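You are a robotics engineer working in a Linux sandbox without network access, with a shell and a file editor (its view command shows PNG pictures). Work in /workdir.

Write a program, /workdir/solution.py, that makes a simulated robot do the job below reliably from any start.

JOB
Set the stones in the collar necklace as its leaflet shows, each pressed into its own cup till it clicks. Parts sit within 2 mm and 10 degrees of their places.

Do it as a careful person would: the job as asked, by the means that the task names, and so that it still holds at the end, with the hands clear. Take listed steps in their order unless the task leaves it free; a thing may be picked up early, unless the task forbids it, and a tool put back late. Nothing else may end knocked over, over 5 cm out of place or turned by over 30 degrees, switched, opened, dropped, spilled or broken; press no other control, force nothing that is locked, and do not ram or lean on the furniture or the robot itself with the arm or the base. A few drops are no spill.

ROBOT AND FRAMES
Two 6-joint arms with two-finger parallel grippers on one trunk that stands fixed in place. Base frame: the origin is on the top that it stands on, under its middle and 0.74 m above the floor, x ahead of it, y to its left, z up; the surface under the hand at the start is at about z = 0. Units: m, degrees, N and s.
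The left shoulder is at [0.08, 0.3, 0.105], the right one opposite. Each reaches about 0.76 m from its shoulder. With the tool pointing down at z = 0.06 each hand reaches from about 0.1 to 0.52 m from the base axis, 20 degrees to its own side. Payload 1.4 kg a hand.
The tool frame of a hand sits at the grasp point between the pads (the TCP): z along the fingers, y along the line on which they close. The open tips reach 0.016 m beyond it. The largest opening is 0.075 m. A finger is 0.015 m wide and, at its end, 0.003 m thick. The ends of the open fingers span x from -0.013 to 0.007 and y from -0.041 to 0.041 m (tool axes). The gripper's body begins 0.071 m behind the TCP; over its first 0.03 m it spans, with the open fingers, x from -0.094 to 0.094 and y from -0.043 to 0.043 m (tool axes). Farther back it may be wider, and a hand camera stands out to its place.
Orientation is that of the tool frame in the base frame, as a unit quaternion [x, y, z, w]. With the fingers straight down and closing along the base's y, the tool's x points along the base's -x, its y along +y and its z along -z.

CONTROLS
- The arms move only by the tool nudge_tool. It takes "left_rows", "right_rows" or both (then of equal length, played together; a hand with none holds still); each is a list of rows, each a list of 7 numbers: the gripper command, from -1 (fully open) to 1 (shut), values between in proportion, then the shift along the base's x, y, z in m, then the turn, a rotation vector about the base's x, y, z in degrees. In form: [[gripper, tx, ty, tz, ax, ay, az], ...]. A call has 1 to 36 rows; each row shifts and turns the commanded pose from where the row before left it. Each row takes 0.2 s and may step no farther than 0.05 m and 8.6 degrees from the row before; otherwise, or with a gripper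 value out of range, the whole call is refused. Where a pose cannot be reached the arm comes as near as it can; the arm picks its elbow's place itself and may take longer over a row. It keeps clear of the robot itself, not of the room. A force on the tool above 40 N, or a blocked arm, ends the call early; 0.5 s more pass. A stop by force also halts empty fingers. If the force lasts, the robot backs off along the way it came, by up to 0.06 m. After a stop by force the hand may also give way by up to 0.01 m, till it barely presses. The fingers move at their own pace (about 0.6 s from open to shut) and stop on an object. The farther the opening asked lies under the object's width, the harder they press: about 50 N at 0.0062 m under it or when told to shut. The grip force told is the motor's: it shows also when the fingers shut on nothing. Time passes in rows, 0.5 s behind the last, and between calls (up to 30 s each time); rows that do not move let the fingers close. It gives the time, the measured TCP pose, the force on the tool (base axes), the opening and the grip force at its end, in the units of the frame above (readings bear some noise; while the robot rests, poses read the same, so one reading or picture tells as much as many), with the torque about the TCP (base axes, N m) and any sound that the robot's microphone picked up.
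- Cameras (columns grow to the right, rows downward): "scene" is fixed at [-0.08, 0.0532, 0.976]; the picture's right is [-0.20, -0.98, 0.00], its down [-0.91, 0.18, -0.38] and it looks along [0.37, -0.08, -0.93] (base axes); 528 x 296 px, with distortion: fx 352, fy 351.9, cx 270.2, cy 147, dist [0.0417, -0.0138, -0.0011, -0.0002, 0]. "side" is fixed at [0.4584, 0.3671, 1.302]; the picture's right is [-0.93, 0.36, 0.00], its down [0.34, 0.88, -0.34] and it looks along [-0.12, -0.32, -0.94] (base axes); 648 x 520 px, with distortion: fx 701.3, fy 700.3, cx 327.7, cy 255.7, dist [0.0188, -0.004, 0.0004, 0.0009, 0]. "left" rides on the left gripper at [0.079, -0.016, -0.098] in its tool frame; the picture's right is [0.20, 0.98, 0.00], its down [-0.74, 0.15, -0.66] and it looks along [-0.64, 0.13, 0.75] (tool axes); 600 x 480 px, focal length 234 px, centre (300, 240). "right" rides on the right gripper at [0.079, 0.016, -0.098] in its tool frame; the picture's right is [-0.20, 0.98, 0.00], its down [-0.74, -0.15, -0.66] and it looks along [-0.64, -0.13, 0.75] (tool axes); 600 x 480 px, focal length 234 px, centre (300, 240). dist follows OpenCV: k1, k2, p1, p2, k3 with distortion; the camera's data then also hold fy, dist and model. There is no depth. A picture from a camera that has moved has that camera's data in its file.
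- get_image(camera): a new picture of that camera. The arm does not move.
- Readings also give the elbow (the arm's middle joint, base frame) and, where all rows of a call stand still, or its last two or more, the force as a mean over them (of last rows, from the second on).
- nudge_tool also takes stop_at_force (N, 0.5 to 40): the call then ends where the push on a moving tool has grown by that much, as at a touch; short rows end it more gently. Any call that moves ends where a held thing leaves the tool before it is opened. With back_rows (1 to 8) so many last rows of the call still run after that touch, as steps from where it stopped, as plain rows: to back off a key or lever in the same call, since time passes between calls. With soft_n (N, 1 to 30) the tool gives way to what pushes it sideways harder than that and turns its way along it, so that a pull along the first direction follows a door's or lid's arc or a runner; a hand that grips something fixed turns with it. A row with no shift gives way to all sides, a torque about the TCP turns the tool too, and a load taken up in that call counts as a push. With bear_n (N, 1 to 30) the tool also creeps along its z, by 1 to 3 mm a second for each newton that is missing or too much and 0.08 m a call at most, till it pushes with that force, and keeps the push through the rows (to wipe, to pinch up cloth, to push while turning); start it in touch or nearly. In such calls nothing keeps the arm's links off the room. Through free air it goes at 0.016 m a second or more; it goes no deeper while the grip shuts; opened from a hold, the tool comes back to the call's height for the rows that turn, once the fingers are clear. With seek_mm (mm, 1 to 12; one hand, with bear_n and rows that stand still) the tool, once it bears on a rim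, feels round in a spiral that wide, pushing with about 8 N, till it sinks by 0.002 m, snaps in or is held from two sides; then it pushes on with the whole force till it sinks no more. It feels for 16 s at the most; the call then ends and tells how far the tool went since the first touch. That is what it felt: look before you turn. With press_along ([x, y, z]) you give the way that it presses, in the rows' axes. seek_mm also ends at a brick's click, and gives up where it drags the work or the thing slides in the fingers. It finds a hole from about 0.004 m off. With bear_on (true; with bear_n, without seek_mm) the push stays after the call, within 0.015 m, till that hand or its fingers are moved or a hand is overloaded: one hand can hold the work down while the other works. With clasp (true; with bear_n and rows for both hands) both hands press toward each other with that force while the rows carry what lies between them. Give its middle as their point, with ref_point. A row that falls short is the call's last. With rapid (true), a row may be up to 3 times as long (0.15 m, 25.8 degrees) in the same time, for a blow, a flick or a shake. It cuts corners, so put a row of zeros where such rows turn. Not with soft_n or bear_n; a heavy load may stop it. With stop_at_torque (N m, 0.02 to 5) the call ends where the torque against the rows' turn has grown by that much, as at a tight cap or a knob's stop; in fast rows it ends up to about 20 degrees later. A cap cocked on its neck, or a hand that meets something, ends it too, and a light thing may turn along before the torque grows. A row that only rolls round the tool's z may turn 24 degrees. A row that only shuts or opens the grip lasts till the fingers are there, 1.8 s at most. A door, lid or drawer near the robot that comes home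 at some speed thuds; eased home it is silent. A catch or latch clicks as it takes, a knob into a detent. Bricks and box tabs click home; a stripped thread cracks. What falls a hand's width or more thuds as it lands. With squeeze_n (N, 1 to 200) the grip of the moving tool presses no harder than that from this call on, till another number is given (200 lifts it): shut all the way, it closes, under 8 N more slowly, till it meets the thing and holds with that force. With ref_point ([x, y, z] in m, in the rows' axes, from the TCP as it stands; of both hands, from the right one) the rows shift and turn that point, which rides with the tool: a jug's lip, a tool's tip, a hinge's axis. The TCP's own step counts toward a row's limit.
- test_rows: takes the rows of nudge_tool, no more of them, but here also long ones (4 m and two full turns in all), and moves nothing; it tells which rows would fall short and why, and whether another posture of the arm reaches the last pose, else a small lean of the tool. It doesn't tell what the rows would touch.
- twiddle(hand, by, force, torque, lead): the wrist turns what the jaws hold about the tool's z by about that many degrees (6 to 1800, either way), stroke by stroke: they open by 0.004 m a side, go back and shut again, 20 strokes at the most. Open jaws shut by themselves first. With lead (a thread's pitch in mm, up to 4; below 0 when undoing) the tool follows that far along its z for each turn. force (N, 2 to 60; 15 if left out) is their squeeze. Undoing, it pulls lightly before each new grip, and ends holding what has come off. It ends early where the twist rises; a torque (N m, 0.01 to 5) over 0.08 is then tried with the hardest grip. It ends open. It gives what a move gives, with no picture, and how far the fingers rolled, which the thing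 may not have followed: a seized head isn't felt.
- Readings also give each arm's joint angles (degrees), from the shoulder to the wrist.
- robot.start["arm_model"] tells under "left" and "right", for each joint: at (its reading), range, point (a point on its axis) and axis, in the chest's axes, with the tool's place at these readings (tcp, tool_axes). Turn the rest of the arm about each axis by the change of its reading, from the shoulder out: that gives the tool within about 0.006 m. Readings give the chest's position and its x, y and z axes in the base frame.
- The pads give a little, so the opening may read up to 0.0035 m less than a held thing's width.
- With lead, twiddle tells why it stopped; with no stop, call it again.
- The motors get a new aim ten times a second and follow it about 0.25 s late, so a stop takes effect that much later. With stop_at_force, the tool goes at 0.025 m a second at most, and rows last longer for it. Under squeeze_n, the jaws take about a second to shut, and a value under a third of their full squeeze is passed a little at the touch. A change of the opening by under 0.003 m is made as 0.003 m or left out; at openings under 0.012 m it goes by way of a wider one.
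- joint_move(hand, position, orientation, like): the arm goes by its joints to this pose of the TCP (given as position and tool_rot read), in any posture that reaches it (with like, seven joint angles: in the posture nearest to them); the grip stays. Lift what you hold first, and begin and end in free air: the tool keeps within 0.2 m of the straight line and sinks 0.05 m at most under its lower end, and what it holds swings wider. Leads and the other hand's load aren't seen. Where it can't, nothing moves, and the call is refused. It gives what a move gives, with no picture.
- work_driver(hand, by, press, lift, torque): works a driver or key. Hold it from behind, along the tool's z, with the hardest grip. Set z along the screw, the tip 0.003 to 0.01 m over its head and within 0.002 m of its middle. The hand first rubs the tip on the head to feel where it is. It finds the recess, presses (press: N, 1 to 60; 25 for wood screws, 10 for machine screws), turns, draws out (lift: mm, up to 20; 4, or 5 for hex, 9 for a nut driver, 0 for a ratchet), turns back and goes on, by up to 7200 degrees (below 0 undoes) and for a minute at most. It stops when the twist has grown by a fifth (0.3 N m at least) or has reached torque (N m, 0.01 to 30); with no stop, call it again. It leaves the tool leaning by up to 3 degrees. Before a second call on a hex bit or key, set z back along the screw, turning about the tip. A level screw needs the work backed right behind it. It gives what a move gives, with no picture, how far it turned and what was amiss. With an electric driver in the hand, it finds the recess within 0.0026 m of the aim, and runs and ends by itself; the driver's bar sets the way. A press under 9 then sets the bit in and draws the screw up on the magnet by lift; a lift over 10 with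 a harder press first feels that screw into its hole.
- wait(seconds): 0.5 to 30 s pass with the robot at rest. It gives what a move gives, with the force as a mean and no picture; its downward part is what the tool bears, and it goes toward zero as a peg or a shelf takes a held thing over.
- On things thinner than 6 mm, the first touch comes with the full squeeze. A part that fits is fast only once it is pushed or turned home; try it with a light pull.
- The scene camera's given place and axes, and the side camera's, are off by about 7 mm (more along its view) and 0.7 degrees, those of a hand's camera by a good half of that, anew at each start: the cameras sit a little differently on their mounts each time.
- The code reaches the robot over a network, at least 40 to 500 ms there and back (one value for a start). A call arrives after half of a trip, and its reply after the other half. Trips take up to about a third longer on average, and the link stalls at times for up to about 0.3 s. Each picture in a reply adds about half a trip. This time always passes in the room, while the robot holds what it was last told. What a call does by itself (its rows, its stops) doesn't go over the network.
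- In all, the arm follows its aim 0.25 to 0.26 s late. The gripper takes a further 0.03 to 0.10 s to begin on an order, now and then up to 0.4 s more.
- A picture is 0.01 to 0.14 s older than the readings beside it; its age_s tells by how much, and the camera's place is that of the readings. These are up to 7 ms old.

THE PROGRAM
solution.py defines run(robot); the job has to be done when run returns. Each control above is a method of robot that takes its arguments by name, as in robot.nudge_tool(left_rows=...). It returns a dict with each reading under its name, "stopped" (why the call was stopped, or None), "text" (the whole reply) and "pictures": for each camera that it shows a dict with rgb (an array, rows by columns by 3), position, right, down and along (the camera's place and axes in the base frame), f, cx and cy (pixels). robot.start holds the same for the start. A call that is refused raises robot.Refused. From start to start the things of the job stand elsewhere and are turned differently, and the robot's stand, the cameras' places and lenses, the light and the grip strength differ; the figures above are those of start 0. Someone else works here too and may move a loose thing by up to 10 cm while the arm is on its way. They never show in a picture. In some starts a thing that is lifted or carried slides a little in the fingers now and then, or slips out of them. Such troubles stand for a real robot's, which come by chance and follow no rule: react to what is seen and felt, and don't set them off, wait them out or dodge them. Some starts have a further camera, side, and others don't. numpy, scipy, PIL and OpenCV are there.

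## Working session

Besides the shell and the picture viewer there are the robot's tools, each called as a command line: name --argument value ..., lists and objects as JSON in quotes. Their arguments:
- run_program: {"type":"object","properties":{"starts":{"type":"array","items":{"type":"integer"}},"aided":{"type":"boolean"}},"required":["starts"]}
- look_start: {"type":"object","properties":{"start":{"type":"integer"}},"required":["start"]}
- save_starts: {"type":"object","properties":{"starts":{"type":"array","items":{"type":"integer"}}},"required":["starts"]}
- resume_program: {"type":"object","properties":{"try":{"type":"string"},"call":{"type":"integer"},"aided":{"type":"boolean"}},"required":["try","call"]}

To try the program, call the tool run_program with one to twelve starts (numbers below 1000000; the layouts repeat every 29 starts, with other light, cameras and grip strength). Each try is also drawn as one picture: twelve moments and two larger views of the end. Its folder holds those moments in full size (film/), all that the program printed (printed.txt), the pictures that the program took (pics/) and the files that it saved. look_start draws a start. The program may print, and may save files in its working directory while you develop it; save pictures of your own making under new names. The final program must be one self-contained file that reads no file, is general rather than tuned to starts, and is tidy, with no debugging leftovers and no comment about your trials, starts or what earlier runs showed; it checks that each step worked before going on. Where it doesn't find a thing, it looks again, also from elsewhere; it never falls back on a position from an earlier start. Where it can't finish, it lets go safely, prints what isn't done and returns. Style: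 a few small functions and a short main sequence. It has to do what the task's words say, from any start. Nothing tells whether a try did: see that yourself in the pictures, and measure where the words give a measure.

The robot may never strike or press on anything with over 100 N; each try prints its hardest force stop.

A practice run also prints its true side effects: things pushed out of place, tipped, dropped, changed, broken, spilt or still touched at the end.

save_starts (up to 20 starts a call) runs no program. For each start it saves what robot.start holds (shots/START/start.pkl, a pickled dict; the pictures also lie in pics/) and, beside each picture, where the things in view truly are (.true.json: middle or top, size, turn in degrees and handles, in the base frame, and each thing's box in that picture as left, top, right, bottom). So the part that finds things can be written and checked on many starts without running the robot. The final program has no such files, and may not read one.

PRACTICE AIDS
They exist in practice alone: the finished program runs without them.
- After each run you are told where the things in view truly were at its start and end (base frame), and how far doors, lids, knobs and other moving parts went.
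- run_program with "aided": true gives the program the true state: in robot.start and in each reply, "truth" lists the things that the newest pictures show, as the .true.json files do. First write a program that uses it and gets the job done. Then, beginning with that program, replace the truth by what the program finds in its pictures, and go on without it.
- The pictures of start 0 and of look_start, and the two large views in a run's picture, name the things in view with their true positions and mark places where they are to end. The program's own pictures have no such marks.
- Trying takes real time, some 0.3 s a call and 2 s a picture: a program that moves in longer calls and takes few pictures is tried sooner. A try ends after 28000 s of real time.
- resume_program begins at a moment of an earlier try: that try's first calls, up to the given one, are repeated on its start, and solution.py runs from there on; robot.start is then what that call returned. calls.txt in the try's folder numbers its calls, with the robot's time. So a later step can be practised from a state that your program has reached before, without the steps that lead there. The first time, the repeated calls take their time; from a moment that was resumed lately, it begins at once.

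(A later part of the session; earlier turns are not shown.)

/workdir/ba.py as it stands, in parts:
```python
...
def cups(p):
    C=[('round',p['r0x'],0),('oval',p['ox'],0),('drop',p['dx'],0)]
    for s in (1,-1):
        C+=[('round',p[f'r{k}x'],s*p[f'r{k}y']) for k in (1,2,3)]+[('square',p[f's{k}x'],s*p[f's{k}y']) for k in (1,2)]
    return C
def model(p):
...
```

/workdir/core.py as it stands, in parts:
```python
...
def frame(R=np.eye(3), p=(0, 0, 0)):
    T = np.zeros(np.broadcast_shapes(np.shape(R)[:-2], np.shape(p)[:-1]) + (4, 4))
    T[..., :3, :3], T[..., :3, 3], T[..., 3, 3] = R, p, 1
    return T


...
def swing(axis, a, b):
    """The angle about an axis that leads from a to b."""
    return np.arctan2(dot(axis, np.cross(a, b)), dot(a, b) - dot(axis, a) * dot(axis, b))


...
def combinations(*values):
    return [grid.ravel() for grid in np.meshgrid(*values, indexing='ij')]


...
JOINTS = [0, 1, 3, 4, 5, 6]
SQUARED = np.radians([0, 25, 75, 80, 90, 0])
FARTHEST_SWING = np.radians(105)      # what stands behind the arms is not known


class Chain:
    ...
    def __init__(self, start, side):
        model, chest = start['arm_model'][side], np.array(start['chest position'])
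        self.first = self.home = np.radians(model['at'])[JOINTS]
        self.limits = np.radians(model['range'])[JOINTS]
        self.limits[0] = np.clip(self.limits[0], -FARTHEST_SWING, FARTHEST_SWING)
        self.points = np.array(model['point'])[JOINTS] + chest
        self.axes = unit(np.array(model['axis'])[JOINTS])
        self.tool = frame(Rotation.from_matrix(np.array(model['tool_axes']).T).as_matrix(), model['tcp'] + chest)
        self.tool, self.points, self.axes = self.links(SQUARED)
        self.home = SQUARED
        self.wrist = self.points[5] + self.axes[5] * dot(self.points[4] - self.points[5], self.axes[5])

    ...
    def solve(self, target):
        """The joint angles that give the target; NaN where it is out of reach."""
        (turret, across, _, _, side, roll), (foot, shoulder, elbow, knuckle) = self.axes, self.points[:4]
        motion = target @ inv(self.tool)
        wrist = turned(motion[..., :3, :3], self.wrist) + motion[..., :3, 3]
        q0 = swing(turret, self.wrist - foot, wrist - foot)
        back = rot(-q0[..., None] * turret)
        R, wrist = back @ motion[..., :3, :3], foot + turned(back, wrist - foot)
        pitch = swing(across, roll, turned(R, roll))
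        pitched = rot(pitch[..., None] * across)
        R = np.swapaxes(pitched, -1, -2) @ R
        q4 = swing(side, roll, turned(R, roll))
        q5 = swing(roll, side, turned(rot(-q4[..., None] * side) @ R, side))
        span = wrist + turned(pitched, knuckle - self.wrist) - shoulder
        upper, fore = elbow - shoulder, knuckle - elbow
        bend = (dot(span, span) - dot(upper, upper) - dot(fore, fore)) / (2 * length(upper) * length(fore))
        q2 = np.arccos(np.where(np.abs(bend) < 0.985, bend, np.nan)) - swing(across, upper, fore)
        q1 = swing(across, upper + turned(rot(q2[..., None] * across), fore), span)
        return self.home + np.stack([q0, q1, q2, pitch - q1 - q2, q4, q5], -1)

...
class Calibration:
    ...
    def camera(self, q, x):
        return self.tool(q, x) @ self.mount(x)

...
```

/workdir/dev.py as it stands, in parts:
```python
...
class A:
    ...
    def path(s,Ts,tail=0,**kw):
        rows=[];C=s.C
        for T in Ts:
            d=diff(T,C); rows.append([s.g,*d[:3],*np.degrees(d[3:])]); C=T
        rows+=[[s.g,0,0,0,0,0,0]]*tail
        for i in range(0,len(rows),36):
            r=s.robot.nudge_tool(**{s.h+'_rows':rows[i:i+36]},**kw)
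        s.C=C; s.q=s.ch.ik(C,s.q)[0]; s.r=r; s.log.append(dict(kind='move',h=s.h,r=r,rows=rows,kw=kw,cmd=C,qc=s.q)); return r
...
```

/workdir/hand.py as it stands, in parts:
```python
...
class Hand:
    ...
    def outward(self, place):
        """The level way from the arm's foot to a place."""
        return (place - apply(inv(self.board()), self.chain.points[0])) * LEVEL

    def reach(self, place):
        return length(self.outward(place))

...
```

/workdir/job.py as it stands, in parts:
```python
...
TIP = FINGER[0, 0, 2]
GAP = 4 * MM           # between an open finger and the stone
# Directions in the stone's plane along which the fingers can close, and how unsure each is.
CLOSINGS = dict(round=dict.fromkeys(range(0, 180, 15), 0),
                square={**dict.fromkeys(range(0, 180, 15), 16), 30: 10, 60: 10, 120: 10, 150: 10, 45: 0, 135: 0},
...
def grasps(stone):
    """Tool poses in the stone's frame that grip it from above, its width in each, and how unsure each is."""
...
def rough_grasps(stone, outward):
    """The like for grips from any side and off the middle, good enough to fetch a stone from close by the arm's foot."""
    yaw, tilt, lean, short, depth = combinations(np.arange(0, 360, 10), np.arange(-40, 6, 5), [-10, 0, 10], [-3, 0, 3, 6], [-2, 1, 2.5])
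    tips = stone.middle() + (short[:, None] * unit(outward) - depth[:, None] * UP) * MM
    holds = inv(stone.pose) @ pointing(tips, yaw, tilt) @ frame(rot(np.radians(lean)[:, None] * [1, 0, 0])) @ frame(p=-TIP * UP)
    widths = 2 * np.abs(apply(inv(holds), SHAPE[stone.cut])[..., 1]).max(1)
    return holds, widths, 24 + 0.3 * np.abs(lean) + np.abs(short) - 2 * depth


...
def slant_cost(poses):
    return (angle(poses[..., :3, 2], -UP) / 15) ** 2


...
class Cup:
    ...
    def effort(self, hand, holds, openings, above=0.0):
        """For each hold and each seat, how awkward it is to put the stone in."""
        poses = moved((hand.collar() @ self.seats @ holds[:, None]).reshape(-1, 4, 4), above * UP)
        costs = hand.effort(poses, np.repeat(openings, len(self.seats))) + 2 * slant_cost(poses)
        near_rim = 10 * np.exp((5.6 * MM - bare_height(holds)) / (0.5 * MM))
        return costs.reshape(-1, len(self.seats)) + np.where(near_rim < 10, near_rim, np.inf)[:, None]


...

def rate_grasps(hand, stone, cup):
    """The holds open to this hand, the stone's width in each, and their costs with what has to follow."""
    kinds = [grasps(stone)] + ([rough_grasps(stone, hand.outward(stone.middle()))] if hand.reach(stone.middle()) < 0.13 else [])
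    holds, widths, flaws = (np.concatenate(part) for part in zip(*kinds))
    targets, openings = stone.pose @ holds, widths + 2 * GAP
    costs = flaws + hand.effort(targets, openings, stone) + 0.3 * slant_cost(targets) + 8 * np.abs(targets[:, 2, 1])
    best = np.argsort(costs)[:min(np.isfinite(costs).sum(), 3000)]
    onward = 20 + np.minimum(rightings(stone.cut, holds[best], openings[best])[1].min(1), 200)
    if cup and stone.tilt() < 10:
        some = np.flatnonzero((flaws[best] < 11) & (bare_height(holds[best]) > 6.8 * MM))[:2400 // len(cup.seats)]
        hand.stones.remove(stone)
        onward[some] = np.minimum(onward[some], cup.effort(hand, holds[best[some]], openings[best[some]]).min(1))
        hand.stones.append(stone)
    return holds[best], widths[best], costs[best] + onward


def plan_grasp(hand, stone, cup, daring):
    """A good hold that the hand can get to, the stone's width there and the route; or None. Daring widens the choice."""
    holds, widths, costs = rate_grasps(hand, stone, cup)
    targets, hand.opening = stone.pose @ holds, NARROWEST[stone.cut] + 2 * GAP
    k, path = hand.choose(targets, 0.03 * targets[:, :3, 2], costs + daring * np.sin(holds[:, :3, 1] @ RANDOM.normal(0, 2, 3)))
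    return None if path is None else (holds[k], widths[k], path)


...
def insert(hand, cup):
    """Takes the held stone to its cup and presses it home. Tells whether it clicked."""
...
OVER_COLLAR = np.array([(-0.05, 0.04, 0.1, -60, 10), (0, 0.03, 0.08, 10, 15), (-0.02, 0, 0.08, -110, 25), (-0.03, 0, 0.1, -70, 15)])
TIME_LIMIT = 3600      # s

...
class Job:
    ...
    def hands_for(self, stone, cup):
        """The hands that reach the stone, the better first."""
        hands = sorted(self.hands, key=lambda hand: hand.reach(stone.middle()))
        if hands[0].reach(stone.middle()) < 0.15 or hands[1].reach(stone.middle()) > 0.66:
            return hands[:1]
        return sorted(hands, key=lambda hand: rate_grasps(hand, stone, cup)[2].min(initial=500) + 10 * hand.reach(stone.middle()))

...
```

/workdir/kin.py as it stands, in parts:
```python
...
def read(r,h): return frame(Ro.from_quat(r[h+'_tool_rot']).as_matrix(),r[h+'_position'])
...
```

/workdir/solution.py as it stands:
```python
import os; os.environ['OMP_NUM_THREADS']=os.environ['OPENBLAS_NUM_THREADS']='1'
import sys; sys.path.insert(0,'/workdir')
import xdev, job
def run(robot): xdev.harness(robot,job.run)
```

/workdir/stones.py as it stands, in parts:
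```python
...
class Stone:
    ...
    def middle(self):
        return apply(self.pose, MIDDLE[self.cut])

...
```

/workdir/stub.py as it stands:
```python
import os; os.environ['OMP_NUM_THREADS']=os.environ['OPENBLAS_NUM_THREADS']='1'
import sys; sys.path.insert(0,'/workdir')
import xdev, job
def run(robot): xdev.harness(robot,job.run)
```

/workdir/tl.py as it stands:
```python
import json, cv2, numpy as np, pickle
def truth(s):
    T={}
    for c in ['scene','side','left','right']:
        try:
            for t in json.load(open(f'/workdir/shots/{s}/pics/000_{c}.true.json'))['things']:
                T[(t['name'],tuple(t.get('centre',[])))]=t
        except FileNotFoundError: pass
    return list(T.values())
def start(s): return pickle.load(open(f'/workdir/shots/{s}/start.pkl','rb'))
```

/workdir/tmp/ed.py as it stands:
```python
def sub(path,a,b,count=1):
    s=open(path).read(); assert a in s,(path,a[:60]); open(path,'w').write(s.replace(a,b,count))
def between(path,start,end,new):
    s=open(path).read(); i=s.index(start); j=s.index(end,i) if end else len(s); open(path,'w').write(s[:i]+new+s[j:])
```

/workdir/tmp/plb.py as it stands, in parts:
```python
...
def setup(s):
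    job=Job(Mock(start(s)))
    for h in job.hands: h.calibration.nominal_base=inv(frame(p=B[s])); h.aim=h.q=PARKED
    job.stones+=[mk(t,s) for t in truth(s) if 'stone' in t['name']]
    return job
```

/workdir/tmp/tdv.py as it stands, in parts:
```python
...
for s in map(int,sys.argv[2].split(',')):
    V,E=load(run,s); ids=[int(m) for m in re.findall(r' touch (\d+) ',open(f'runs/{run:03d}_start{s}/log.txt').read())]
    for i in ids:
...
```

View /workdir/tmp/ov.png

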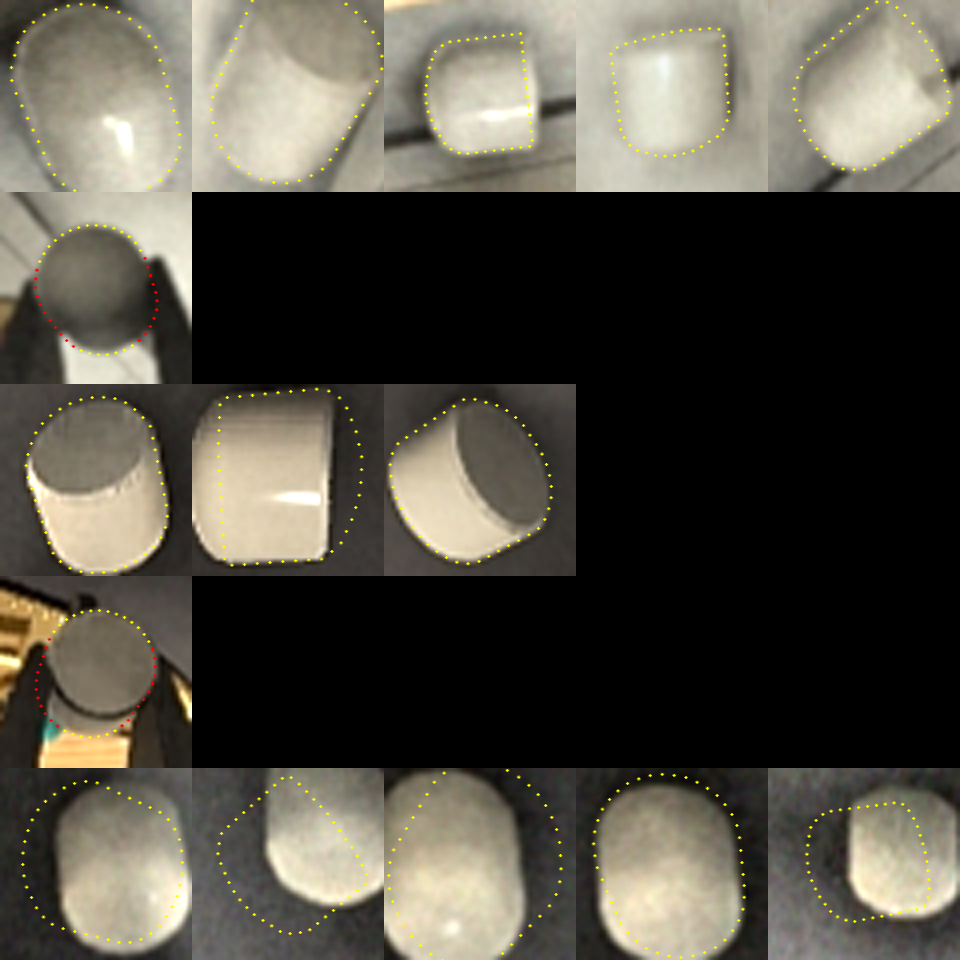

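```bash
cd /workdir && grep -H "STOPPED\|HEARD\|REFUSED\|SHORT" runs/0{17,19,20,21,23,25,26}_*/log.txt | grep -v "HEARD snap$" | sed 's/  */ /g; s/runs\///; s/\/log.txt//' | cut -c1-220; echo; grep -H "check_hold: False\|still_there: False" runs/0{21,23,25,26}_*/log.txt | sed 's/  */ /g; s/runs\///; s/\/log.txt//' | cut -c1-220
```

```text
017_start31: 217 #121 STOPPED stopped (left hand): the force on the tool passed its limit at 53 N (the readings are from after the stop); the commanded pose is now the measured one
017_start31: 2236 #1201 HEARD pop
017_start31: 2394 #1277 STOPPED stopped in row 30 (left hand): the arm was blocked (arm near the robot's body); the commanded pose is now the measured one
017_start33: 808 #444 STOPPED stopped in row 6 (left hand): the force on the tool passed its limit at 69 N (the readings are from after the stop); the commanded pose is now the measured one
017_start36: 1130 #568 STOPPED stopped in row 9 (right hand): the force on the tool passed its limit at 68 N (the readings are from after the stop); the commanded pose is now the measured one
017_start36: 2331 #1245 STOPPED stopped in row 10 (right hand): the arm was blocked; the commanded pose is now the measured one
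017_start36: 2375 #1275 STOPPED stopped in row 4 (right hand): the arm was blocked; the commanded pose is now the measured one
017_start36: 2378 #1278 STOPPED stopped in row 4 (right hand): the arm was blocked; the commanded pose is now the measured one
017_start36: 2380 #1281 STOPPED stopped in row 5 (right hand): the arm was blocked; the commanded pose is now the measured one
017_start36: 2382 #1284 STOPPED stopped in row 3 (right hand): the arm was blocked; the commanded pose is now the measured one
017_start36: 2382 #1285 REFUSED joint_move it found no way there; nothing moved
017_start36: 2383 #1287 STOPPED stopped in row 3 (right hand): the arm was blocked; the commanded pose is now the measured one
017_start36: 2383 #1288 REFUSED joint_move it found no way there; nothing moved
017_start36: 2385 #1290 STOPPED stopped in row 4 (right hand): the arm was blocked; the commanded pose is now the measured one
017_start36: 2385 #1291 REFUSED joint_move it found no way there; nothing moved
017_start36: 2386 #1293 STOPPED stopped in row 3 (right hand): the arm was blocked; the commanded pose is now the measured one
017_start36: 2386 #1294 REFUSED joint_move it found no way there; nothing moved
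017_start36: 2387 #1296 STOPPED stopped in row 4 (right hand): the arm was blocked; the commanded pose is now the measured one
017_start36: 2387 #1297 REFUSED joint_move it found no way there; nothing moved
017_start36: 2389 #1299 STOPPED stopped in row 3 (right hand): the arm was blocked (forearm on something outside); the commanded pose is now the measured one
017_start36: 2389 #1300 REFUSED joint_move it found no way there; nothing moved
017_start41: 448 #237 STOPPED stopped in row 6 (right hand): the force on the tool passed its limit at 88 N (the readings are from after the stop); the commanded pose is now the measured one
017_start41: 3626 #1897 STOPPED stopped in row 22 (right hand): the arm was blocked; the commanded pose is now the measured one
017_start57: 631 #339 STOPPED stopped in row 19 (right hand): the arm was blocked (arm near the robot's body); the commanded pose is now the measured one
021_start58: 586 #278 HEARD pop
021_start59: 850 #523 STOPPED stopped in row 14 (left hand): the held thing left the tool; the commanded pose is now the measured one
021_start59: 1132 #674 STOPPED stopped in row 8 (right hand): the arm was blocked (arm near the robot's body); the commanded pose is now the measured one
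021_start62: 413 #185 STOPPED stopped in row 1 (right hand): the held thing left the tool; the commanded pose is now the measured one
021_start62: 1896 #797 HEARD pop
021_start64: 746 #353 STOPPED stopped in row 24 (left hand): the arm was blocked (arm near the robot's body); the commanded pose is now the measured one
023_start65: 1201 #729 REFUSED joint_move it found no way there; nothing moved
023_start65: 1228 #769 REFUSED joint_move it found no way there; nothing moved
025_start16: 263 #146 STOPPED stopped in row 17 (left hand): the arm was blocked (arm near the other arm); the commanded pose is now the measured one
025_start16: 529 #353 STOPPED stopped in row 8 (left hand): the arm was blocked (arm near the robot's body); the commanded pose is now the measured one
025_start16: 591 #441 REFUSED joint_move it found no way there; nothing moved
025_start16: 609 #448 STOPPED stopped in row 8 (left hand): the arm was blocked (arm near the robot's body); the commanded pose is now the measured one

023_start73: 335 #170 still_there: False 64 85 red [-52. 226.8 18.2] tilt 0 yaw -108 | true[-28. -71. -0.] tilt 0 yaw -74
025_start57: 126 #131 still_there: False 30 47 white [-173.2 -188. 8.3] tilt 115 yaw 90 | true[-12. -8. -0.] tilt 90 yaw -84
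026_start75: 156 #84 still_there: False 32 176 teal [ 40.2 120.8 18.1] tilt 0 yaw -2 | true[ 74. -22. -0.] tilt 0 yaw -87
026_start86: 378 #182 still_there: False 64 127 teal [104.1 223. 18.2] tilt 0 yaw 2 | true[ -4. -62. -0.] tilt 0 yaw -158grep: runs/019_*/log.txt: No such file or directory
grep: runs/020_*/log.txt: No such file or directory
```

```bash
cd /workdir && cat > tmp/e3.py <<'E'
import sys; sys.path.insert(0,'/workdir/tmp')
from ed import *
between('job.py','def rate_grasps(','    onward = 20','''def grip_costs(hand, stone, holds, widths, flaws):
    targets = stone.pose @ holds
    return flaws + hand.effort(targets, widths + 2 * GAP, stone) + 0.3 * slant_cost(targets) + 8 * np.abs(targets[:, 2, 1])


def rate_grasps(hand, stone, cup):
    """The holds open to this hand, the stone's width in each, and their costs with what has to follow."""
    holds, widths, flaws = found = grasps(stone)
    costs = grip_costs(hand, stone, *found)
    if hand.reach(stone.middle()) < NEAR_FOOT or np.isinf(costs).all():
        holds, widths, flaws = map(np.concatenate, zip(found, rough_grasps(stone, hand.outward(stone.middle()))))
        costs = grip_costs(hand, stone, holds, widths, flaws)
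    best, openings = np.argsort(costs)[:min(np.isfinite(costs).sum(), 3000)], widths + 2 * GAP
''')
sub('job.py','''good enough to fetch a stone from close by the arm's foot."""''','''good enough to fetch a stone from a tight spot."""''')
sub('job.py','''    yaw, tilt, lean, short, depth = combinations(np.arange(0, 360, 10), np.arange(-40, 6, 5), [-10, 0, 10], [-3, 0, 3, 6], [-2, 1, 2.5])''',
'''    yaw, tilt, lean, short, depth = combinations(np.arange(0, 360, 10), np.r_[-40:5:5, 10, 20, 30], [-10, 0, 10],
                                                 [-3, 0, 3, 6], [-2, 1, 2.5])''')
sub('job.py','''GAP = 4 * MM           # between an open finger and the stone
''','''GAP = 4 * MM           # between an open finger and the stone
NEAR_FOOT = 0.14       # within this reach an arm is in its own way, and in the other's
''')
sub('job.py','reach(stone.middle()) < 0.15 or','reach(stone.middle()) < NEAR_FOOT or')
sub('job.py','TIME_LIMIT = 3600 ','TIME_LIMIT = 12000')
E
python tmp/e3.py && cat > tmp/chk.py <<'E'
import sys; sys.path.insert(0,'/workdir/tmp')
from plb import *
job=setup(18); h=job.hands[1]; c=h.chain
print(np.degrees(c.limits).round())
(foot,sh,el,kn)=c.points[:4]; a0=np.degrees(swing(c.axes[1],el-sh,kn-el)); print('bend at q2=75:',a0,' NaN when bend <',np.degrees(np.arccos(.985)),'or >',np.degrees(np.arccos(-.985)))
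# stone in the gutter behind the board, all yaws
st=[s for s in job.stones if s.colour=='teal'][-1]
for x in (0.150,0.160):
  for yaw in range(0,180,30):
    T=frame(Rotation.from_euler('ZYZ',[yaw,90,0],degrees=True).as_matrix(),[x,-0.1434,0.008])@frame(p=-MIDDLE['round']); st.pose=T
    t=time.time(); H,W,C=rate_grasps(h,st,None); print(x,yaw,len(H),C.min(initial=999).round(),'%.1fs'%(time.time()-t))
# no grasp at all
st.pose=frame(p=[0.25,-0.1,0]); print(plan_grasp(h,st,job.cups[0],0), plan_grasp(h,st,None,2), job.hands_for(st,job.cups[0]))
E
python tmp/chk.py
```

```text
[[-105.  105.]
 [ -88.  118.]
 [   2.  175.]
 [ -88.   88.]
 [   2.  178.]
 [-118.  118.]]
bend at q2=75: 61.21583197938674  NaN when bend < 9.936367072140724 or > 170.0636329278593
0.15 0 29 59.0 0.1s
0.15 30 121 78.0 0.8s
0.15 60 126 78.0 0.8s
0.15 90 20 59.0 0.2s
0.15 120 123 69.0 0.9s
0.15 150 1 48.0 0.2s
0.16 0 67 58.0 0.1s
0.16 30 55 59.0 0.1s
0.16 60 42 59.0 0.1s
0.16 90 121 46.0 0.2s
0.16 120 49 37.0 0.2s
0.16 150 53 35.0 0.2s
None None [<hand.Hand object at 0x7f47cff6d310>, <hand.Hand object at 0x7f47b5cfd400>]
```

```bash
cd /workdir && cat > tmp/e4.py <<'E'
import sys; sys.path.insert(0,'/workdir/tmp')
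from ed import *
sub('core.py','np.abs(bend) < 0.985','np.abs(bend) < 1')
sub('core.py','''        self.limits[0] = np.clip(self.limits[0], -FARTHEST_SWING, FARTHEST_SWING)
''','''        self.limits[0] = np.clip(self.limits[0], -FARTHEST_SWING, FARTHEST_SWING)
        self.limits[2, 0] = STRAIGHTEST_ELBOW
''')
sub('core.py','''what stands behind the arms is not known
''','''what stands behind the arms is not known
STRAIGHTEST_ELBOW = np.radians(22)
''')
sub('core.py','''        self.first = self.home = np.radians(model['at'])[JOINTS]''','''        self.first = self.home = np.radians(model['at'])[JOINTS]''')
E
python tmp/e4.py && cat > build.py <<'E'
"concatenates the modules into one file"
import re,sys
HEAD='''"""Sets the stones in the collar necklace, in the order of its leaflet.

Each hand learns where it truly is from the edges of board and collar in its own camera. The loose stones are found
by colour and outline. A stone that does not stand upright is laid down and gripped anew; an upright one is lowered
into its cup by eye and pressed, still in the grip, till it clicks.
"""
import copy

import cv2
import numpy as np
from scipy.interpolate import CubicSpline
from scipy.linalg import block_diag
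from scipy.spatial.transform import Rotation

'''
parts=[re.sub(r'^(import|from) .*\n','',open(f'/workdir/{m}.py').read(),flags=re.M).strip('\n') for m in ('core','stones','survey','hand','job')]
open(sys.argv[1] if len(sys.argv)>1 else '/workdir/solution.py','w').write(HEAD+'\n\n\n'.join(parts)+'\n')
E
python build.py && python -c "import solution" && wc solution.py && awk 'length>120' solution.py | wc -l && awk 'length>130' solution.py | wc -l; python -m pyflakes solution.py 2>&1 | head
```

```text
 1551  9873 77734 solution.py
27
1
python3.13: No module named pyflakes
```

run_program --starts '[80,81,82,83,84,85,87,88]'

```text
start 80: the program ran to its end; ended at 1592 s after 776 calls; force stops 0; side effects: none; picture: runs/027_start80/film.png
truly, at the start (base frame, m): teal round stone middle [0.406, 0.236, 0.018], turned 43.0 degrees; teal round stone middle [0.419, 0.156, 0.018], turned 66.0 degrees; teal round stone middle [0.523, -0.159, 0.008], turned -15.0 degrees; red round stone middle [0.517, 0.33, 0.008], turned -72.0 degrees; red round stone middle [0.352, -0.173, 0.018], turned 126.0 degrees; white round stone middle [0.287, -0.126, 0.018], turned -148.0 degrees; white round stone middle [0.429, -0.093, 0.018], turned -110.0 degrees; purple square stone middle [0.371, 0.166, 0.017], turned 160.0 degrees; purple square stone middle [0.262, 0.318, 0.007], turned 1.0 degrees; green square stone middle [0.207, -0.12, 0.007], turned -146.0 degrees; green square stone middle [0.481, 0.222, 0.017], turned -142.0 degrees; blue oval stone middle [0.231, 0.194, 0.018], turned -29.0 degrees; pink drop stone middle [0.19, -0.046, 0.008], turned -172.0 degrees; teal t-shirt middle [0.356, -0.512, 0.036], its own corners (two of the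 hem, then the upper outer ends) [[0.36, -0.591, 0.005], [0.352, -0.519, 0.005], [0.454, -0.463, 0.005], [0.279, -0.567, 0.005]], the middle of its top edge [0.379, -0.428, 0.009], 20% lying open; white basket middle [0.365, -0.515, 0.043], turned 0.0 degrees; black project board middle [0.36, 0.03, 0.01], turned -90.0 degrees
truly, at the end (base frame, m): teal round stone middle [0.368, 0.086, 0.021], turned -143.0 degrees; teal round stone middle [0.345, 0.03, 0.021], turned -138.0 degrees; teal round stone middle [0.369, -0.026, 0.021], turned -91.0 degrees; red round stone middle [0.351, -0.001, 0.021], turned 5.0 degrees; red round stone middle [0.351, 0.06, 0.021], turned -162.0 degrees; white round stone middle [0.395, -0.043, 0.021], turned 169.0 degrees; white round stone middle [0.394, 0.103, 0.021], turned 118.0 degrees; purple square stone middle [0.313, 0.067, 0.02], turned -179.0 degrees; purple square stone middle [0.313, -0.008, 0.02], turned 90.0 degrees; green square stone middle [0.334, -0.041, 0.02], turned -179.0 degrees; green square stone middle [0.333, 0.1, 0.02], turned -179.0 degrees; blue oval stone middle [0.308, 0.029, 0.021], turned 88.0 degrees; pink drop stone middle [0.267, 0.029, 0.021], turned -88.0 degrees; teal t-shirt middle [0.356, -0.512, 0.036], its own corners (two of the hem, then the upper outer ends) [[0.36, -0.591, 0.005], [0.352, -0.519, 0.005], [0.454, -0.463, 0.005], [0.279, -0.567, 0.005]], the middle of its top edge [0.379, -0.428, 0.009], 20% lying open; white basket middle [0.365, -0.515, 0.043], turned 0.0 degrees

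start 81: the program ran to its end; ended at 1388 s after 676 calls; force stops 0; side effects: none; picture: runs/027_start81/film.png
truly, at the start (base frame, m): teal round stone middle [0.438, 0.096, 0.018], turned -59.0 degrees; teal round stone middle [0.497, 0.074, 0.018], turned -3.0 degrees; teal round stone middle [0.464, -0.195, 0.018], turned 101.0 degrees; red round stone middle [0.473, 0.229, 0.008], turned 4.0 degrees; red round stone middle [0.424, -0.259, 0.018], turned -49.0 degrees; white round stone middle [0.226, -0.226, 0.018], turned -128.0 degrees; white round stone middle [0.477, -0.281, 0.018], turned 128.0 degrees; purple square stone middle [0.392, 0.062, 0.017], turned 116.0 degrees; purple square stone middle [0.231, 0.12, 0.017], turned 72.0 degrees; green square stone middle [0.162, -0.242, 0.007], turned 116.0 degrees; green square stone middle [0.486, 0.132, 0.017], turned 73.0 degrees; blue oval stone middle [0.19, 0.188, 0.008], turned -26.0 degrees; pink drop stone middle [0.305, -0.344, 0.007], turned 179.0 degrees; black project board middle [0.36, -0.07, 0.01], turned -90.0 degrees; collar necklace middle [0.365, -0.07, 0.013], turned -90.0 degrees; short brown ring cone middle [0.675, 0.245, 0.028], turned -90.0 degrees
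truly, at the end (base frame, m): teal round stone middle [0.368, -0.015, 0.021], turned -83.0 degrees; teal round stone middle [0.369, -0.128, 0.021], turned 180.0 degrees; teal round stone middle [0.345, -0.072, 0.021], turned -56.0 degrees; red round stone middle [0.351, -0.102, 0.021], turned -73.0 degrees; red round stone middle [0.351, -0.041, 0.021], turned -64.0 degrees; white round stone middle [0.394, 0.002, 0.021], turned 28.0 degrees; white round stone middle [0.395, -0.144, 0.021], turned 177.0 degrees; purple square stone middle [0.313, -0.034, 0.02], turned 90.0 degrees; purple square stone middle [0.313, -0.11, 0.02], turned -89.0 degrees; green square stone middle [0.334, -0.142, 0.02], turned 90.0 degrees; green square stone middle [0.332, -0.002, 0.02], turned 90.0 degrees; blue oval stone middle [0.308, -0.072, 0.021], turned -89.0 degrees; pink drop stone middle [0.267, -0.072, 0.021], turned -89.0 degrees; teal t-shirt middle [0.355, -0.612, 0.036], its own corners (two of the hem, then the upper outer ends) [[0.36, -0.691, 0.005], [0.352, -0.619, 0.005], [0.454, -0.563, 0.005], [0.279, -0.667, 0.005]], the middle of its top edge [0.378, -0.528, 0.009], 20% lying open; white basket middle [0.365, -0.615, 0.043], turned 0.0 degrees; collar necklace middle [0.365, -0.072, 0.013], turned -90.0 degrees

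start 82: the program ran to its end; ended at 1212 s after 520 calls; force stops 0; side effects: none; picture: runs/027_start82/film.png
truly, at the start (base frame, m): teal round stone middle [0.445, 0.162, 0.018], turned -86.0 degrees; teal round stone middle [0.473, -0.173, 0.018], turned 75.0 degrees; teal round stone middle [0.374, -0.218, 0.018], turned -58.0 degrees; red round stone middle [0.422, 0.233, 0.018], turned 12.0 degrees; red round stone middle [0.428, -0.245, 0.018], turned -16.0 degrees; white round stone middle [0.181, -0.083, 0.008], turned 54.0 degrees; white round stone middle [0.417, -0.18, 0.018], turned 95.0 degrees; purple square stone middle [0.355, 0.178, 0.017], turned 164.0 degrees; purple square stone middle [0.206, 0.132, 0.007], turned -165.0 degrees; green square stone middle [0.252, -0.182, 0.017], turned 6.0 degrees; green square stone middle [0.485, 0.188, 0.017], turned 154.0 degrees; blue oval stone middle [0.191, 0.222, 0.008], turned 117.0 degrees; pink drop stone middle [0.336, -0.146, 0.018], turned -131.0 degrees; teal t-shirt middle [0.356, -0.562, 0.036], its own corners (two of the hem, then the upper outer ends) [[0.36, -0.641, 0.005], [0.352, -0.569, 0.005], [0.454, -0.513, 0.005], [0.279, -0.617, 0.005]], the middle of its top edge [0.379, -0.478, 0.009], 20% lying open; white basket middle [0.365, -0.565, 0.043], turned 0.0 degrees; short brown ring cone middle [0.675, 0.295, 0.028], turned -90.0 degrees
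truly, at the end (base frame, m): teal round stone middle [0.368, 0.035, 0.021], turned -85.0 degrees; teal round stone middle [0.345, -0.022, 0.021], turned 121.0 degrees; teal round stone middle [0.37, -0.078, 0.021], turned -35.0 degrees; red round stone middle [0.351, 0.009, 0.021], turned 163.0 degrees; red round stone middle [0.352, -0.052, 0.021], turned -160.0 degrees; white round stone middle [0.396, -0.094, 0.021], turned -81.0 degrees; white round stone middle [0.394, 0.052, 0.021], turned 82.0 degrees; purple square stone middle [0.314, -0.06, 0.02], turned -89.0 degrees; purple square stone middle [0.313, 0.015, 0.02], turned -90.0 degrees; green square stone middle [0.335, -0.092, 0.02], turned 1.0 degrees; green square stone middle [0.332, 0.048, 0.02], turned -89.0 degrees; blue oval stone middle [0.308, -0.022, 0.021], turned 91.0 degrees; pink drop stone middle [0.267, -0.023, 0.021], turned -88.0 degrees; teal t-shirt middle [0.356, -0.562, 0.036], its own corners (two of the hem, then the upper outer ends) [[0.36, -0.641, 0.005], [0.352, -0.569, 0.005], [0.454, -0.513, 0.005], [0.279, -0.617, 0.005]], the middle of its top edge [0.379, -0.478, 0.009], 20% lying open; white basket middle [0.365, -0.565, 0.043], turned 0.0 degrees

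start 83: the program ran to its end; ended at 1804 s after 894 calls; force stops 0; side effects: none; picture: runs/027_start83/film.png
truly, at the start (base frame, m): teal round stone middle [0.513, 0.188, 0.008], turned 93.0 degrees; teal round stone middle [0.437, 0.143, 0.018], turned -39.0 degrees; teal round stone middle [0.459, -0.204, 0.018], turned -82.0 degrees; red round stone middle [0.332, 0.22, 0.018], turned -138.0 degrees; red round stone middle [0.39, -0.215, 0.018], turned -39.0 degrees; white round stone middle [0.338, -0.335, 0.008], turned 170.0 degrees; white round stone middle [0.49, 0.12, 0.018], turned -27.0 degrees; purple square stone middle [0.367, 0.136, 0.017], turned 7.0 degrees; purple square stone middle [0.26, 0.276, 0.007], turned 180.0 degrees; green square stone middle [0.185, -0.062, 0.007], turned -144.0 degrees; green square stone middle [0.458, 0.193, 0.017], turned 44.0 degrees; blue oval stone middle [0.198, 0.203, 0.008], turned 60.0 degrees; pink drop stone middle [0.288, -0.215, 0.018], turned 76.0 degrees; teal t-shirt middle [0.356, -0.562, 0.036], its own corners (two of the hem, then the upper outer ends) [[0.36, -0.641, 0.005], [0.352, -0.569, 0.005], [0.454, -0.513, 0.005], [0.279, -0.617, 0.005]], the middle of its top edge [0.379, -0.478, 0.009], 20% lying open; white basket middle [0.365, -0.565, 0.043], turned 0.0 degrees; short brown ring cone middle [0.675, 0.295, 0.028], turned -90.0 degrees
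truly, at the end (base frame, m): teal round stone middle [0.369, 0.037, 0.021], turned 95.0 degrees; teal round stone middle [0.344, -0.019, 0.021], turned 116.0 degrees; teal round stone middle [0.367, -0.076, 0.021], turned -56.0 degrees; red round stone middle [0.351, 0.011, 0.021], turned -26.0 degrees; red round stone middle [0.35, -0.05, 0.021], turned 152.0 degrees; white round stone middle [0.393, -0.093, 0.021], turned -69.0 degrees; white round stone middle [0.395, 0.053, 0.021], turned 93.0 degrees; purple square stone middle [0.313, 0.019, 0.02], turned 179.0 degrees; purple square stone middle [0.312, -0.057, 0.02], turned 179.0 degrees; green square stone middle [0.333, 0.051, 0.02], turned 179.0 degrees; green square stone middle [0.332, -0.089, 0.02], turned -1.0 degrees; blue oval stone middle [0.307, -0.019, 0.021], turned 89.0 degrees; pink drop stone middle [0.266, -0.018, 0.021], turned -91.0 degrees; teal t-shirt middle [0.356, -0.562, 0.036], its own corners (two of the hem, then the upper outer ends) [[0.36, -0.641, 0.005], [0.352, -0.569, 0.005], [0.454, -0.513, 0.005], [0.279, -0.617, 0.005]], the middle of its top edge [0.379, -0.478, 0.009], 20% lying open; white basket middle [0.365, -0.565, 0.043], turned 0.0 degrees

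start 84: the program ran to its end; ended at 1399 s after 700 calls; force stops 0; side effects: none; picture: runs/027_start84/film.png
truly, at the start (base frame, m): teal round stone middle [0.34, 0.235, 0.018], turned -68.0 degrees; teal round stone middle [0.36, 0.18, 0.018], turned 106.0 degrees; teal round stone middle [0.46, -0.057, 0.008], turned 35.0 degrees; red round stone middle [0.406, 0.27, 0.018], turned -167.0 degrees; red round stone middle [0.359, -0.188, 0.018], turned -111.0 degrees; white round stone middle [0.199, -0.201, 0.018], turned 83.0 degrees; white round stone middle [0.458, -0.177, 0.008], turned 90.0 degrees; purple square stone middle [0.437, 0.164, 0.017], turned 21.0 degrees; purple square stone middle [0.2, 0.317, 0.007], turned -45.0 degrees; green square stone middle [0.156, -0.134, 0.009], turned 4.0 degrees; green square stone middle [0.466, 0.254, 0.009], turned -69.0 degrees; blue oval stone middle [0.13, 0.184, 0.008], turned -147.0 degrees; pink drop stone middle [0.133, -0.198, 0.008], turned 144.0 degrees; teal t-shirt middle [0.306, -0.512, 0.036], its own corners (two of the hem, then the upper outer ends) [[0.31, -0.591, 0.005], [0.302, -0.519, 0.005], [0.404, -0.463, 0.005], [0.229, -0.567, 0.005]], the middle of its top edge [0.329, -0.428, 0.009], 20% lying open; short brown ring cone middle [0.625, 0.345, 0.028], turned -90.0 degrees; white basket middle [0.315, -0.515, 0.043], turned 0.0 degrees
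truly, at the end (base frame, m): teal round stone middle [0.317, 0.086, 0.021], turned 179.0 degrees; teal round stone middle [0.294, 0.029, 0.021], turned 27.0 degrees; teal round stone middle [0.319, -0.027, 0.021], turned 38.0 degrees; red round stone middle [0.3, 0.06, 0.021], turned 170.0 degrees; red round stone middle [0.301, -0.001, 0.021], turned 114.0 degrees; white round stone middle [0.346, -0.043, 0.021], turned 8.0 degrees; white round stone middle [0.342, 0.103, 0.021], turned -12.0 degrees; purple square stone middle [0.262, 0.066, 0.02], turned 1.0 degrees; purple square stone middle [0.263, -0.01, 0.02], turned -88.0 degrees; green square stone middle [0.284, -0.042, 0.02], turned -178.0 degrees; green square stone middle [0.281, 0.099, 0.02], turned -179.0 degrees; blue oval stone middle [0.257, 0.028, 0.021], turned -86.0 degrees; pink drop stone middle [0.216, 0.027, 0.021], turned -89.0 degrees; teal t-shirt middle [0.306, -0.512, 0.036], its own corners (two of the hem, then the upper outer ends) [[0.31, -0.591, 0.005], [0.302, -0.519, 0.005], [0.404, -0.463, 0.005], [0.229, -0.567, 0.005]], the middle of its top edge [0.329, -0.428, 0.009], 20% lying open; white basket middle [0.315, -0.515, 0.043], turned 0.0 degrees; short beige ring cone middle [0.625, 0.455, 0.028], turned -90.0 degrees

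start 85: the program ran to its end; ended at 1470 s after 694 calls; force stops 0; side effects: none; picture: runs/027_start85/film.png
truly, at the start (base frame, m): teal round stone middle [0.355, 0.152, 0.018], turned 106.0 degrees; teal round stone middle [0.442, 0.23, 0.018], turned 72.0 degrees; teal round stone middle [0.336, -0.13, 0.018], turned 33.0 degrees; red round stone middle [0.42, 0.268, 0.018], turned -26.0 degrees; red round stone middle [0.469, -0.14, 0.008], turned 157.0 degrees; white round stone middle [0.278, -0.196, 0.018], turned -25.0 degrees; white round stone middle [0.342, -0.173, 0.018], turned 23.0 degrees; purple square stone middle [0.334, 0.238, 0.017], turned 105.0 degrees; purple square stone middle [0.211, 0.278, 0.017], turned -158.0 degrees; green square stone middle [0.171, -0.191, 0.017], turned -178.0 degrees; green square stone middle [0.385, 0.199, 0.017], turned 167.0 degrees; blue oval stone middle [0.143, 0.186, 0.008], turned 58.0 degrees; pink drop stone middle [0.162, -0.035, 0.013], turned -67.0 degrees; teal t-shirt middle [0.306, -0.512, 0.036], its own corners (two of the hem, then the upper outer ends) [[0.31, -0.591, 0.005], [0.302, -0.519, 0.005], [0.404, -0.463, 0.005], [0.229, -0.567, 0.005]], the middle of its top edge [0.329, -0.428, 0.009], 20% lying open; white basket middle [0.315, -0.515, 0.043], turned 0.0 degrees; short brown ring cone middle [0.625, 0.345, 0.028], turned -90.0 degrees
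truly, at the end (base frame, m): teal round stone middle [0.294, 0.03, 0.021], turned 131.0 degrees; teal round stone middle [0.318, 0.086, 0.021], turned -88.0 degrees; teal round stone middle [0.317, -0.026, 0.021], turned -147.0 degrees; red round stone middle [0.3, 0.061, 0.021], turned -89.0 degrees; red round stone middle [0.3, 0.0, 0.021], turned 118.0 degrees; white round stone middle [0.344, 0.103, 0.021], turned -5.0 degrees; white round stone middle [0.344, -0.043, 0.021], turned -140.0 degrees; purple square stone middle [0.262, 0.068, 0.02], turned -90.0 degrees; purple square stone middle [0.262, -0.007, 0.02], turned 0.0 degrees; green square stone middle [0.282, -0.04, 0.02], turned 0.0 degrees; green square stone middle [0.282, 0.1, 0.02], turned -1.0 degrees; blue oval stone middle [0.257, 0.03, 0.021], turned 91.0 degrees; pink drop stone middle [0.215, 0.03, 0.021], turned -90.0 degrees; teal t-shirt middle [0.306, -0.512, 0.036], its own corners (two of the hem, then the upper outer ends) [[0.31, -0.591, 0.005], [0.302, -0.519, 0.005], [0.404, -0.463, 0.005], [0.229, -0.567, 0.005]], the middle of its top edge [0.329, -0.428, 0.009], 20% lying open; white basket middle [0.315, -0.515, 0.043], turned 0.0 degrees; short beige ring cone middle [0.625, 0.455, 0.028], turned -90.0 degrees

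start 87: the program ran to its end; ended at 1224 s after 592 calls; force stops 0; side effects: none; picture: runs/027_start87/film.png
truly, at the start (base frame, m): teal round stone middle [0.514, 0.127, 0.008], turned 116.0 degrees; teal round stone middle [0.34, 0.184, 0.018], turned 158.0 degrees; teal round stone middle [0.412, -0.159, 0.018], turned 24.0 degrees; red round stone middle [0.496, 0.249, 0.008], turned 73.0 degrees; red round stone middle [0.509, -0.17, 0.008], turned -71.0 degrees; white round stone middle [0.177, -0.103, 0.008], turned 74.0 degrees; white round stone middle [0.411, 0.105, 0.018], turned 113.0 degrees; purple square stone middle [0.462, 0.193, 0.017], turned 77.0 degrees; purple square stone middle [0.222, 0.187, 0.017], turned 44.0 degrees; green square stone middle [0.168, -0.207, 0.007], turned 168.0 degrees; green square stone middle [0.469, 0.107, 0.017], turned -6.0 degrees; blue oval stone middle [0.247, 0.277, 0.008], turned -116.0 degrees; pink drop stone middle [0.186, -0.002, 0.008], turned 118.0 degrees; teal t-shirt middle [0.356, -0.562, 0.036], its own corners (two of the hem, then the upper outer ends) [[0.36, -0.641, 0.005], [0.352, -0.569, 0.005], [0.454, -0.513, 0.005], [0.279, -0.617, 0.005]], the middle of its top edge [0.379, -0.478, 0.009], 20% lying open; white basket middle [0.365, -0.565, 0.043], turned 0.0 degrees; short brown ring cone middle [0.675, 0.295, 0.028], turned -90.0 degrees
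truly, at the end (base frame, m): teal round stone middle [0.37, -0.077, 0.021], turned 70.0 degrees; teal round stone middle [0.369, 0.035, 0.021], turned -19.0 degrees; teal round stone middle [0.346, -0.021, 0.021], turned 24.0 degrees; red round stone middle [0.353, -0.052, 0.021], turned -169.0 degrees; red round stone middle [0.352, 0.009, 0.021], turned -37.0 degrees; white round stone middle [0.397, -0.093, 0.021], turned 51.0 degrees; white round stone middle [0.395, 0.052, 0.021], turned -54.0 degrees; purple square stone middle [0.315, -0.059, 0.02], turned 91.0 degrees; purple square stone middle [0.314, 0.016, 0.02], turned -178.0 degrees; green square stone middle [0.335, -0.092, 0.02], turned -179.0 degrees; green square stone middle [0.333, 0.049, 0.02], turned 0.0 degrees; blue oval stone middle [0.309, -0.022, 0.021], turned -89.0 degrees; pink drop stone middle [0.268, -0.022, 0.021], turned -90.0 degrees; teal t-shirt middle [0.356, -0.562, 0.036], its own corners (two of the hem, then the upper outer ends) [[0.36, -0.641, 0.005], [0.352, -0.569, 0.005], [0.454, -0.513, 0.005], [0.279, -0.617, 0.005]], the middle of its top edge [0.379, -0.478, 0.009], 20% lying open; white basket middle [0.365, -0.565, 0.043], turned 0.0 degrees

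start 88: the program ran to its end; ended at 1385 s after 717 calls; force stops 0; side effects: none; picture: runs/027_start88/film.png
truly, at the start (base frame, m): teal round stone middle [0.362, 0.146, 0.018], turned -170.0 degrees; teal round stone middle [0.295, 0.196, 0.018], turned -26.0 degrees; teal round stone middle [0.425, -0.202, 0.018], turned -86.0 degrees; red round stone middle [0.127, 0.097, 0.008], turned -90.0 degrees; red round stone middle [0.325, -0.223, 0.018], turned 32.0 degrees; white round stone middle [0.155, -0.243, 0.008], turned -1.0 degrees; white round stone middle [0.393, -0.147, 0.018], turned -12.0 degrees; purple square stone middle [0.445, 0.126, 0.017], turned -177.0 degrees; purple square stone middle [0.149, 0.247, 0.007], turned -134.0 degrees; green square stone middle [0.188, -0.199, 0.017], turned -45.0 degrees; green square stone middle [0.337, 0.195, 0.017], turned -103.0 degrees; blue oval stone middle [0.127, 0.164, 0.008], turned -163.0 degrees; pink drop stone middle [0.116, -0.186, 0.008], turned 5.0 degrees; short brown ring cone middle [0.625, 0.295, 0.028], turned -90.0 degrees; short white ring cone middle [0.625, -0.395, 0.028], turned -90.0 degrees; short beige ring cone middle [0.625, 0.405, 0.028], turned -90.0 degrees
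truly, at the end (base frame, m): teal round stone middle [0.294, -0.02, 0.021], turned -169.0 degrees; teal round stone middle [0.317, 0.036, 0.021], turned -143.0 degrees; teal round stone middle [0.319, -0.076, 0.021], turned -85.0 degrees; red round stone middle [0.3, 0.01, 0.021], turned 63.0 degrees; red round stone middle [0.301, -0.051, 0.021], turned 95.0 degrees; white round stone middle [0.345, -0.092, 0.021], turned 133.0 degrees; white round stone middle [0.343, 0.053, 0.021], turned 170.0 degrees; purple square stone middle [0.262, 0.017, 0.02], turned 180.0 degrees; purple square stone middle [0.263, -0.058, 0.02], turned -89.0 degrees; green square stone middle [0.283, -0.09, 0.02], turned -89.0 degrees; green square stone middle [0.282, 0.05, 0.02], turned 1.0 degrees; blue oval stone middle [0.257, -0.021, 0.021], turned -89.0 degrees; pink drop stone middle [0.216, -0.021, 0.021], turned -90.0 degrees; teal t-shirt middle [0.306, -0.562, 0.036], its own corners (two of the hem, then the upper outer ends) [[0.31, -0.641, 0.005], [0.302, -0.569, 0.005], [0.404, -0.513, 0.005], [0.229, -0.617, 0.005]], the middle of its top edge [0.329, -0.478, 0.009], 20% lying open; white basket middle [0.315, -0.565, 0.043], turned 0.0 degrees; short beige ring cone middle [0.625, 0.405, 0.028], turned -90.0 degrees
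```

```bash
cd /workdir && cp solution.py tmp/solution_run27.py; ls runs/027_start80 runs/027_start80/film; cat runs/027_start*/printed.txt | head; head -5 runs/027_start80/calls.txt; tail -3 runs/027_start80/calls.txt; grep -c . runs/027_start80/calls.txt; df -h /workdir | tail -1; du -sh runs
```

```text
runs/027_start80:
calls.txt
film
film.png
pics
printed.txt
solution.py

runs/027_start80/film:
00_0s.png
01_54s.png
02_93s.png
03_160s.png
04_259s.png
05_371s.png
06_576s.png
07_750s.png
08_932s.png
09_1152s.png
10_1349s.png
11_1592s.png
1 1.2 s joint_move
2 1.4 s test_rows
3 4.3 s nudge_tool
4 4.6 s test_rows
5 8.7 s nudge_tool
774 1586.9 s joint_move
775 1587.1 s test_rows
776 1592.0 s nudge_tool
776
/dev/vda        252G  8.1G   74G  10% /
6.5G	runs
```

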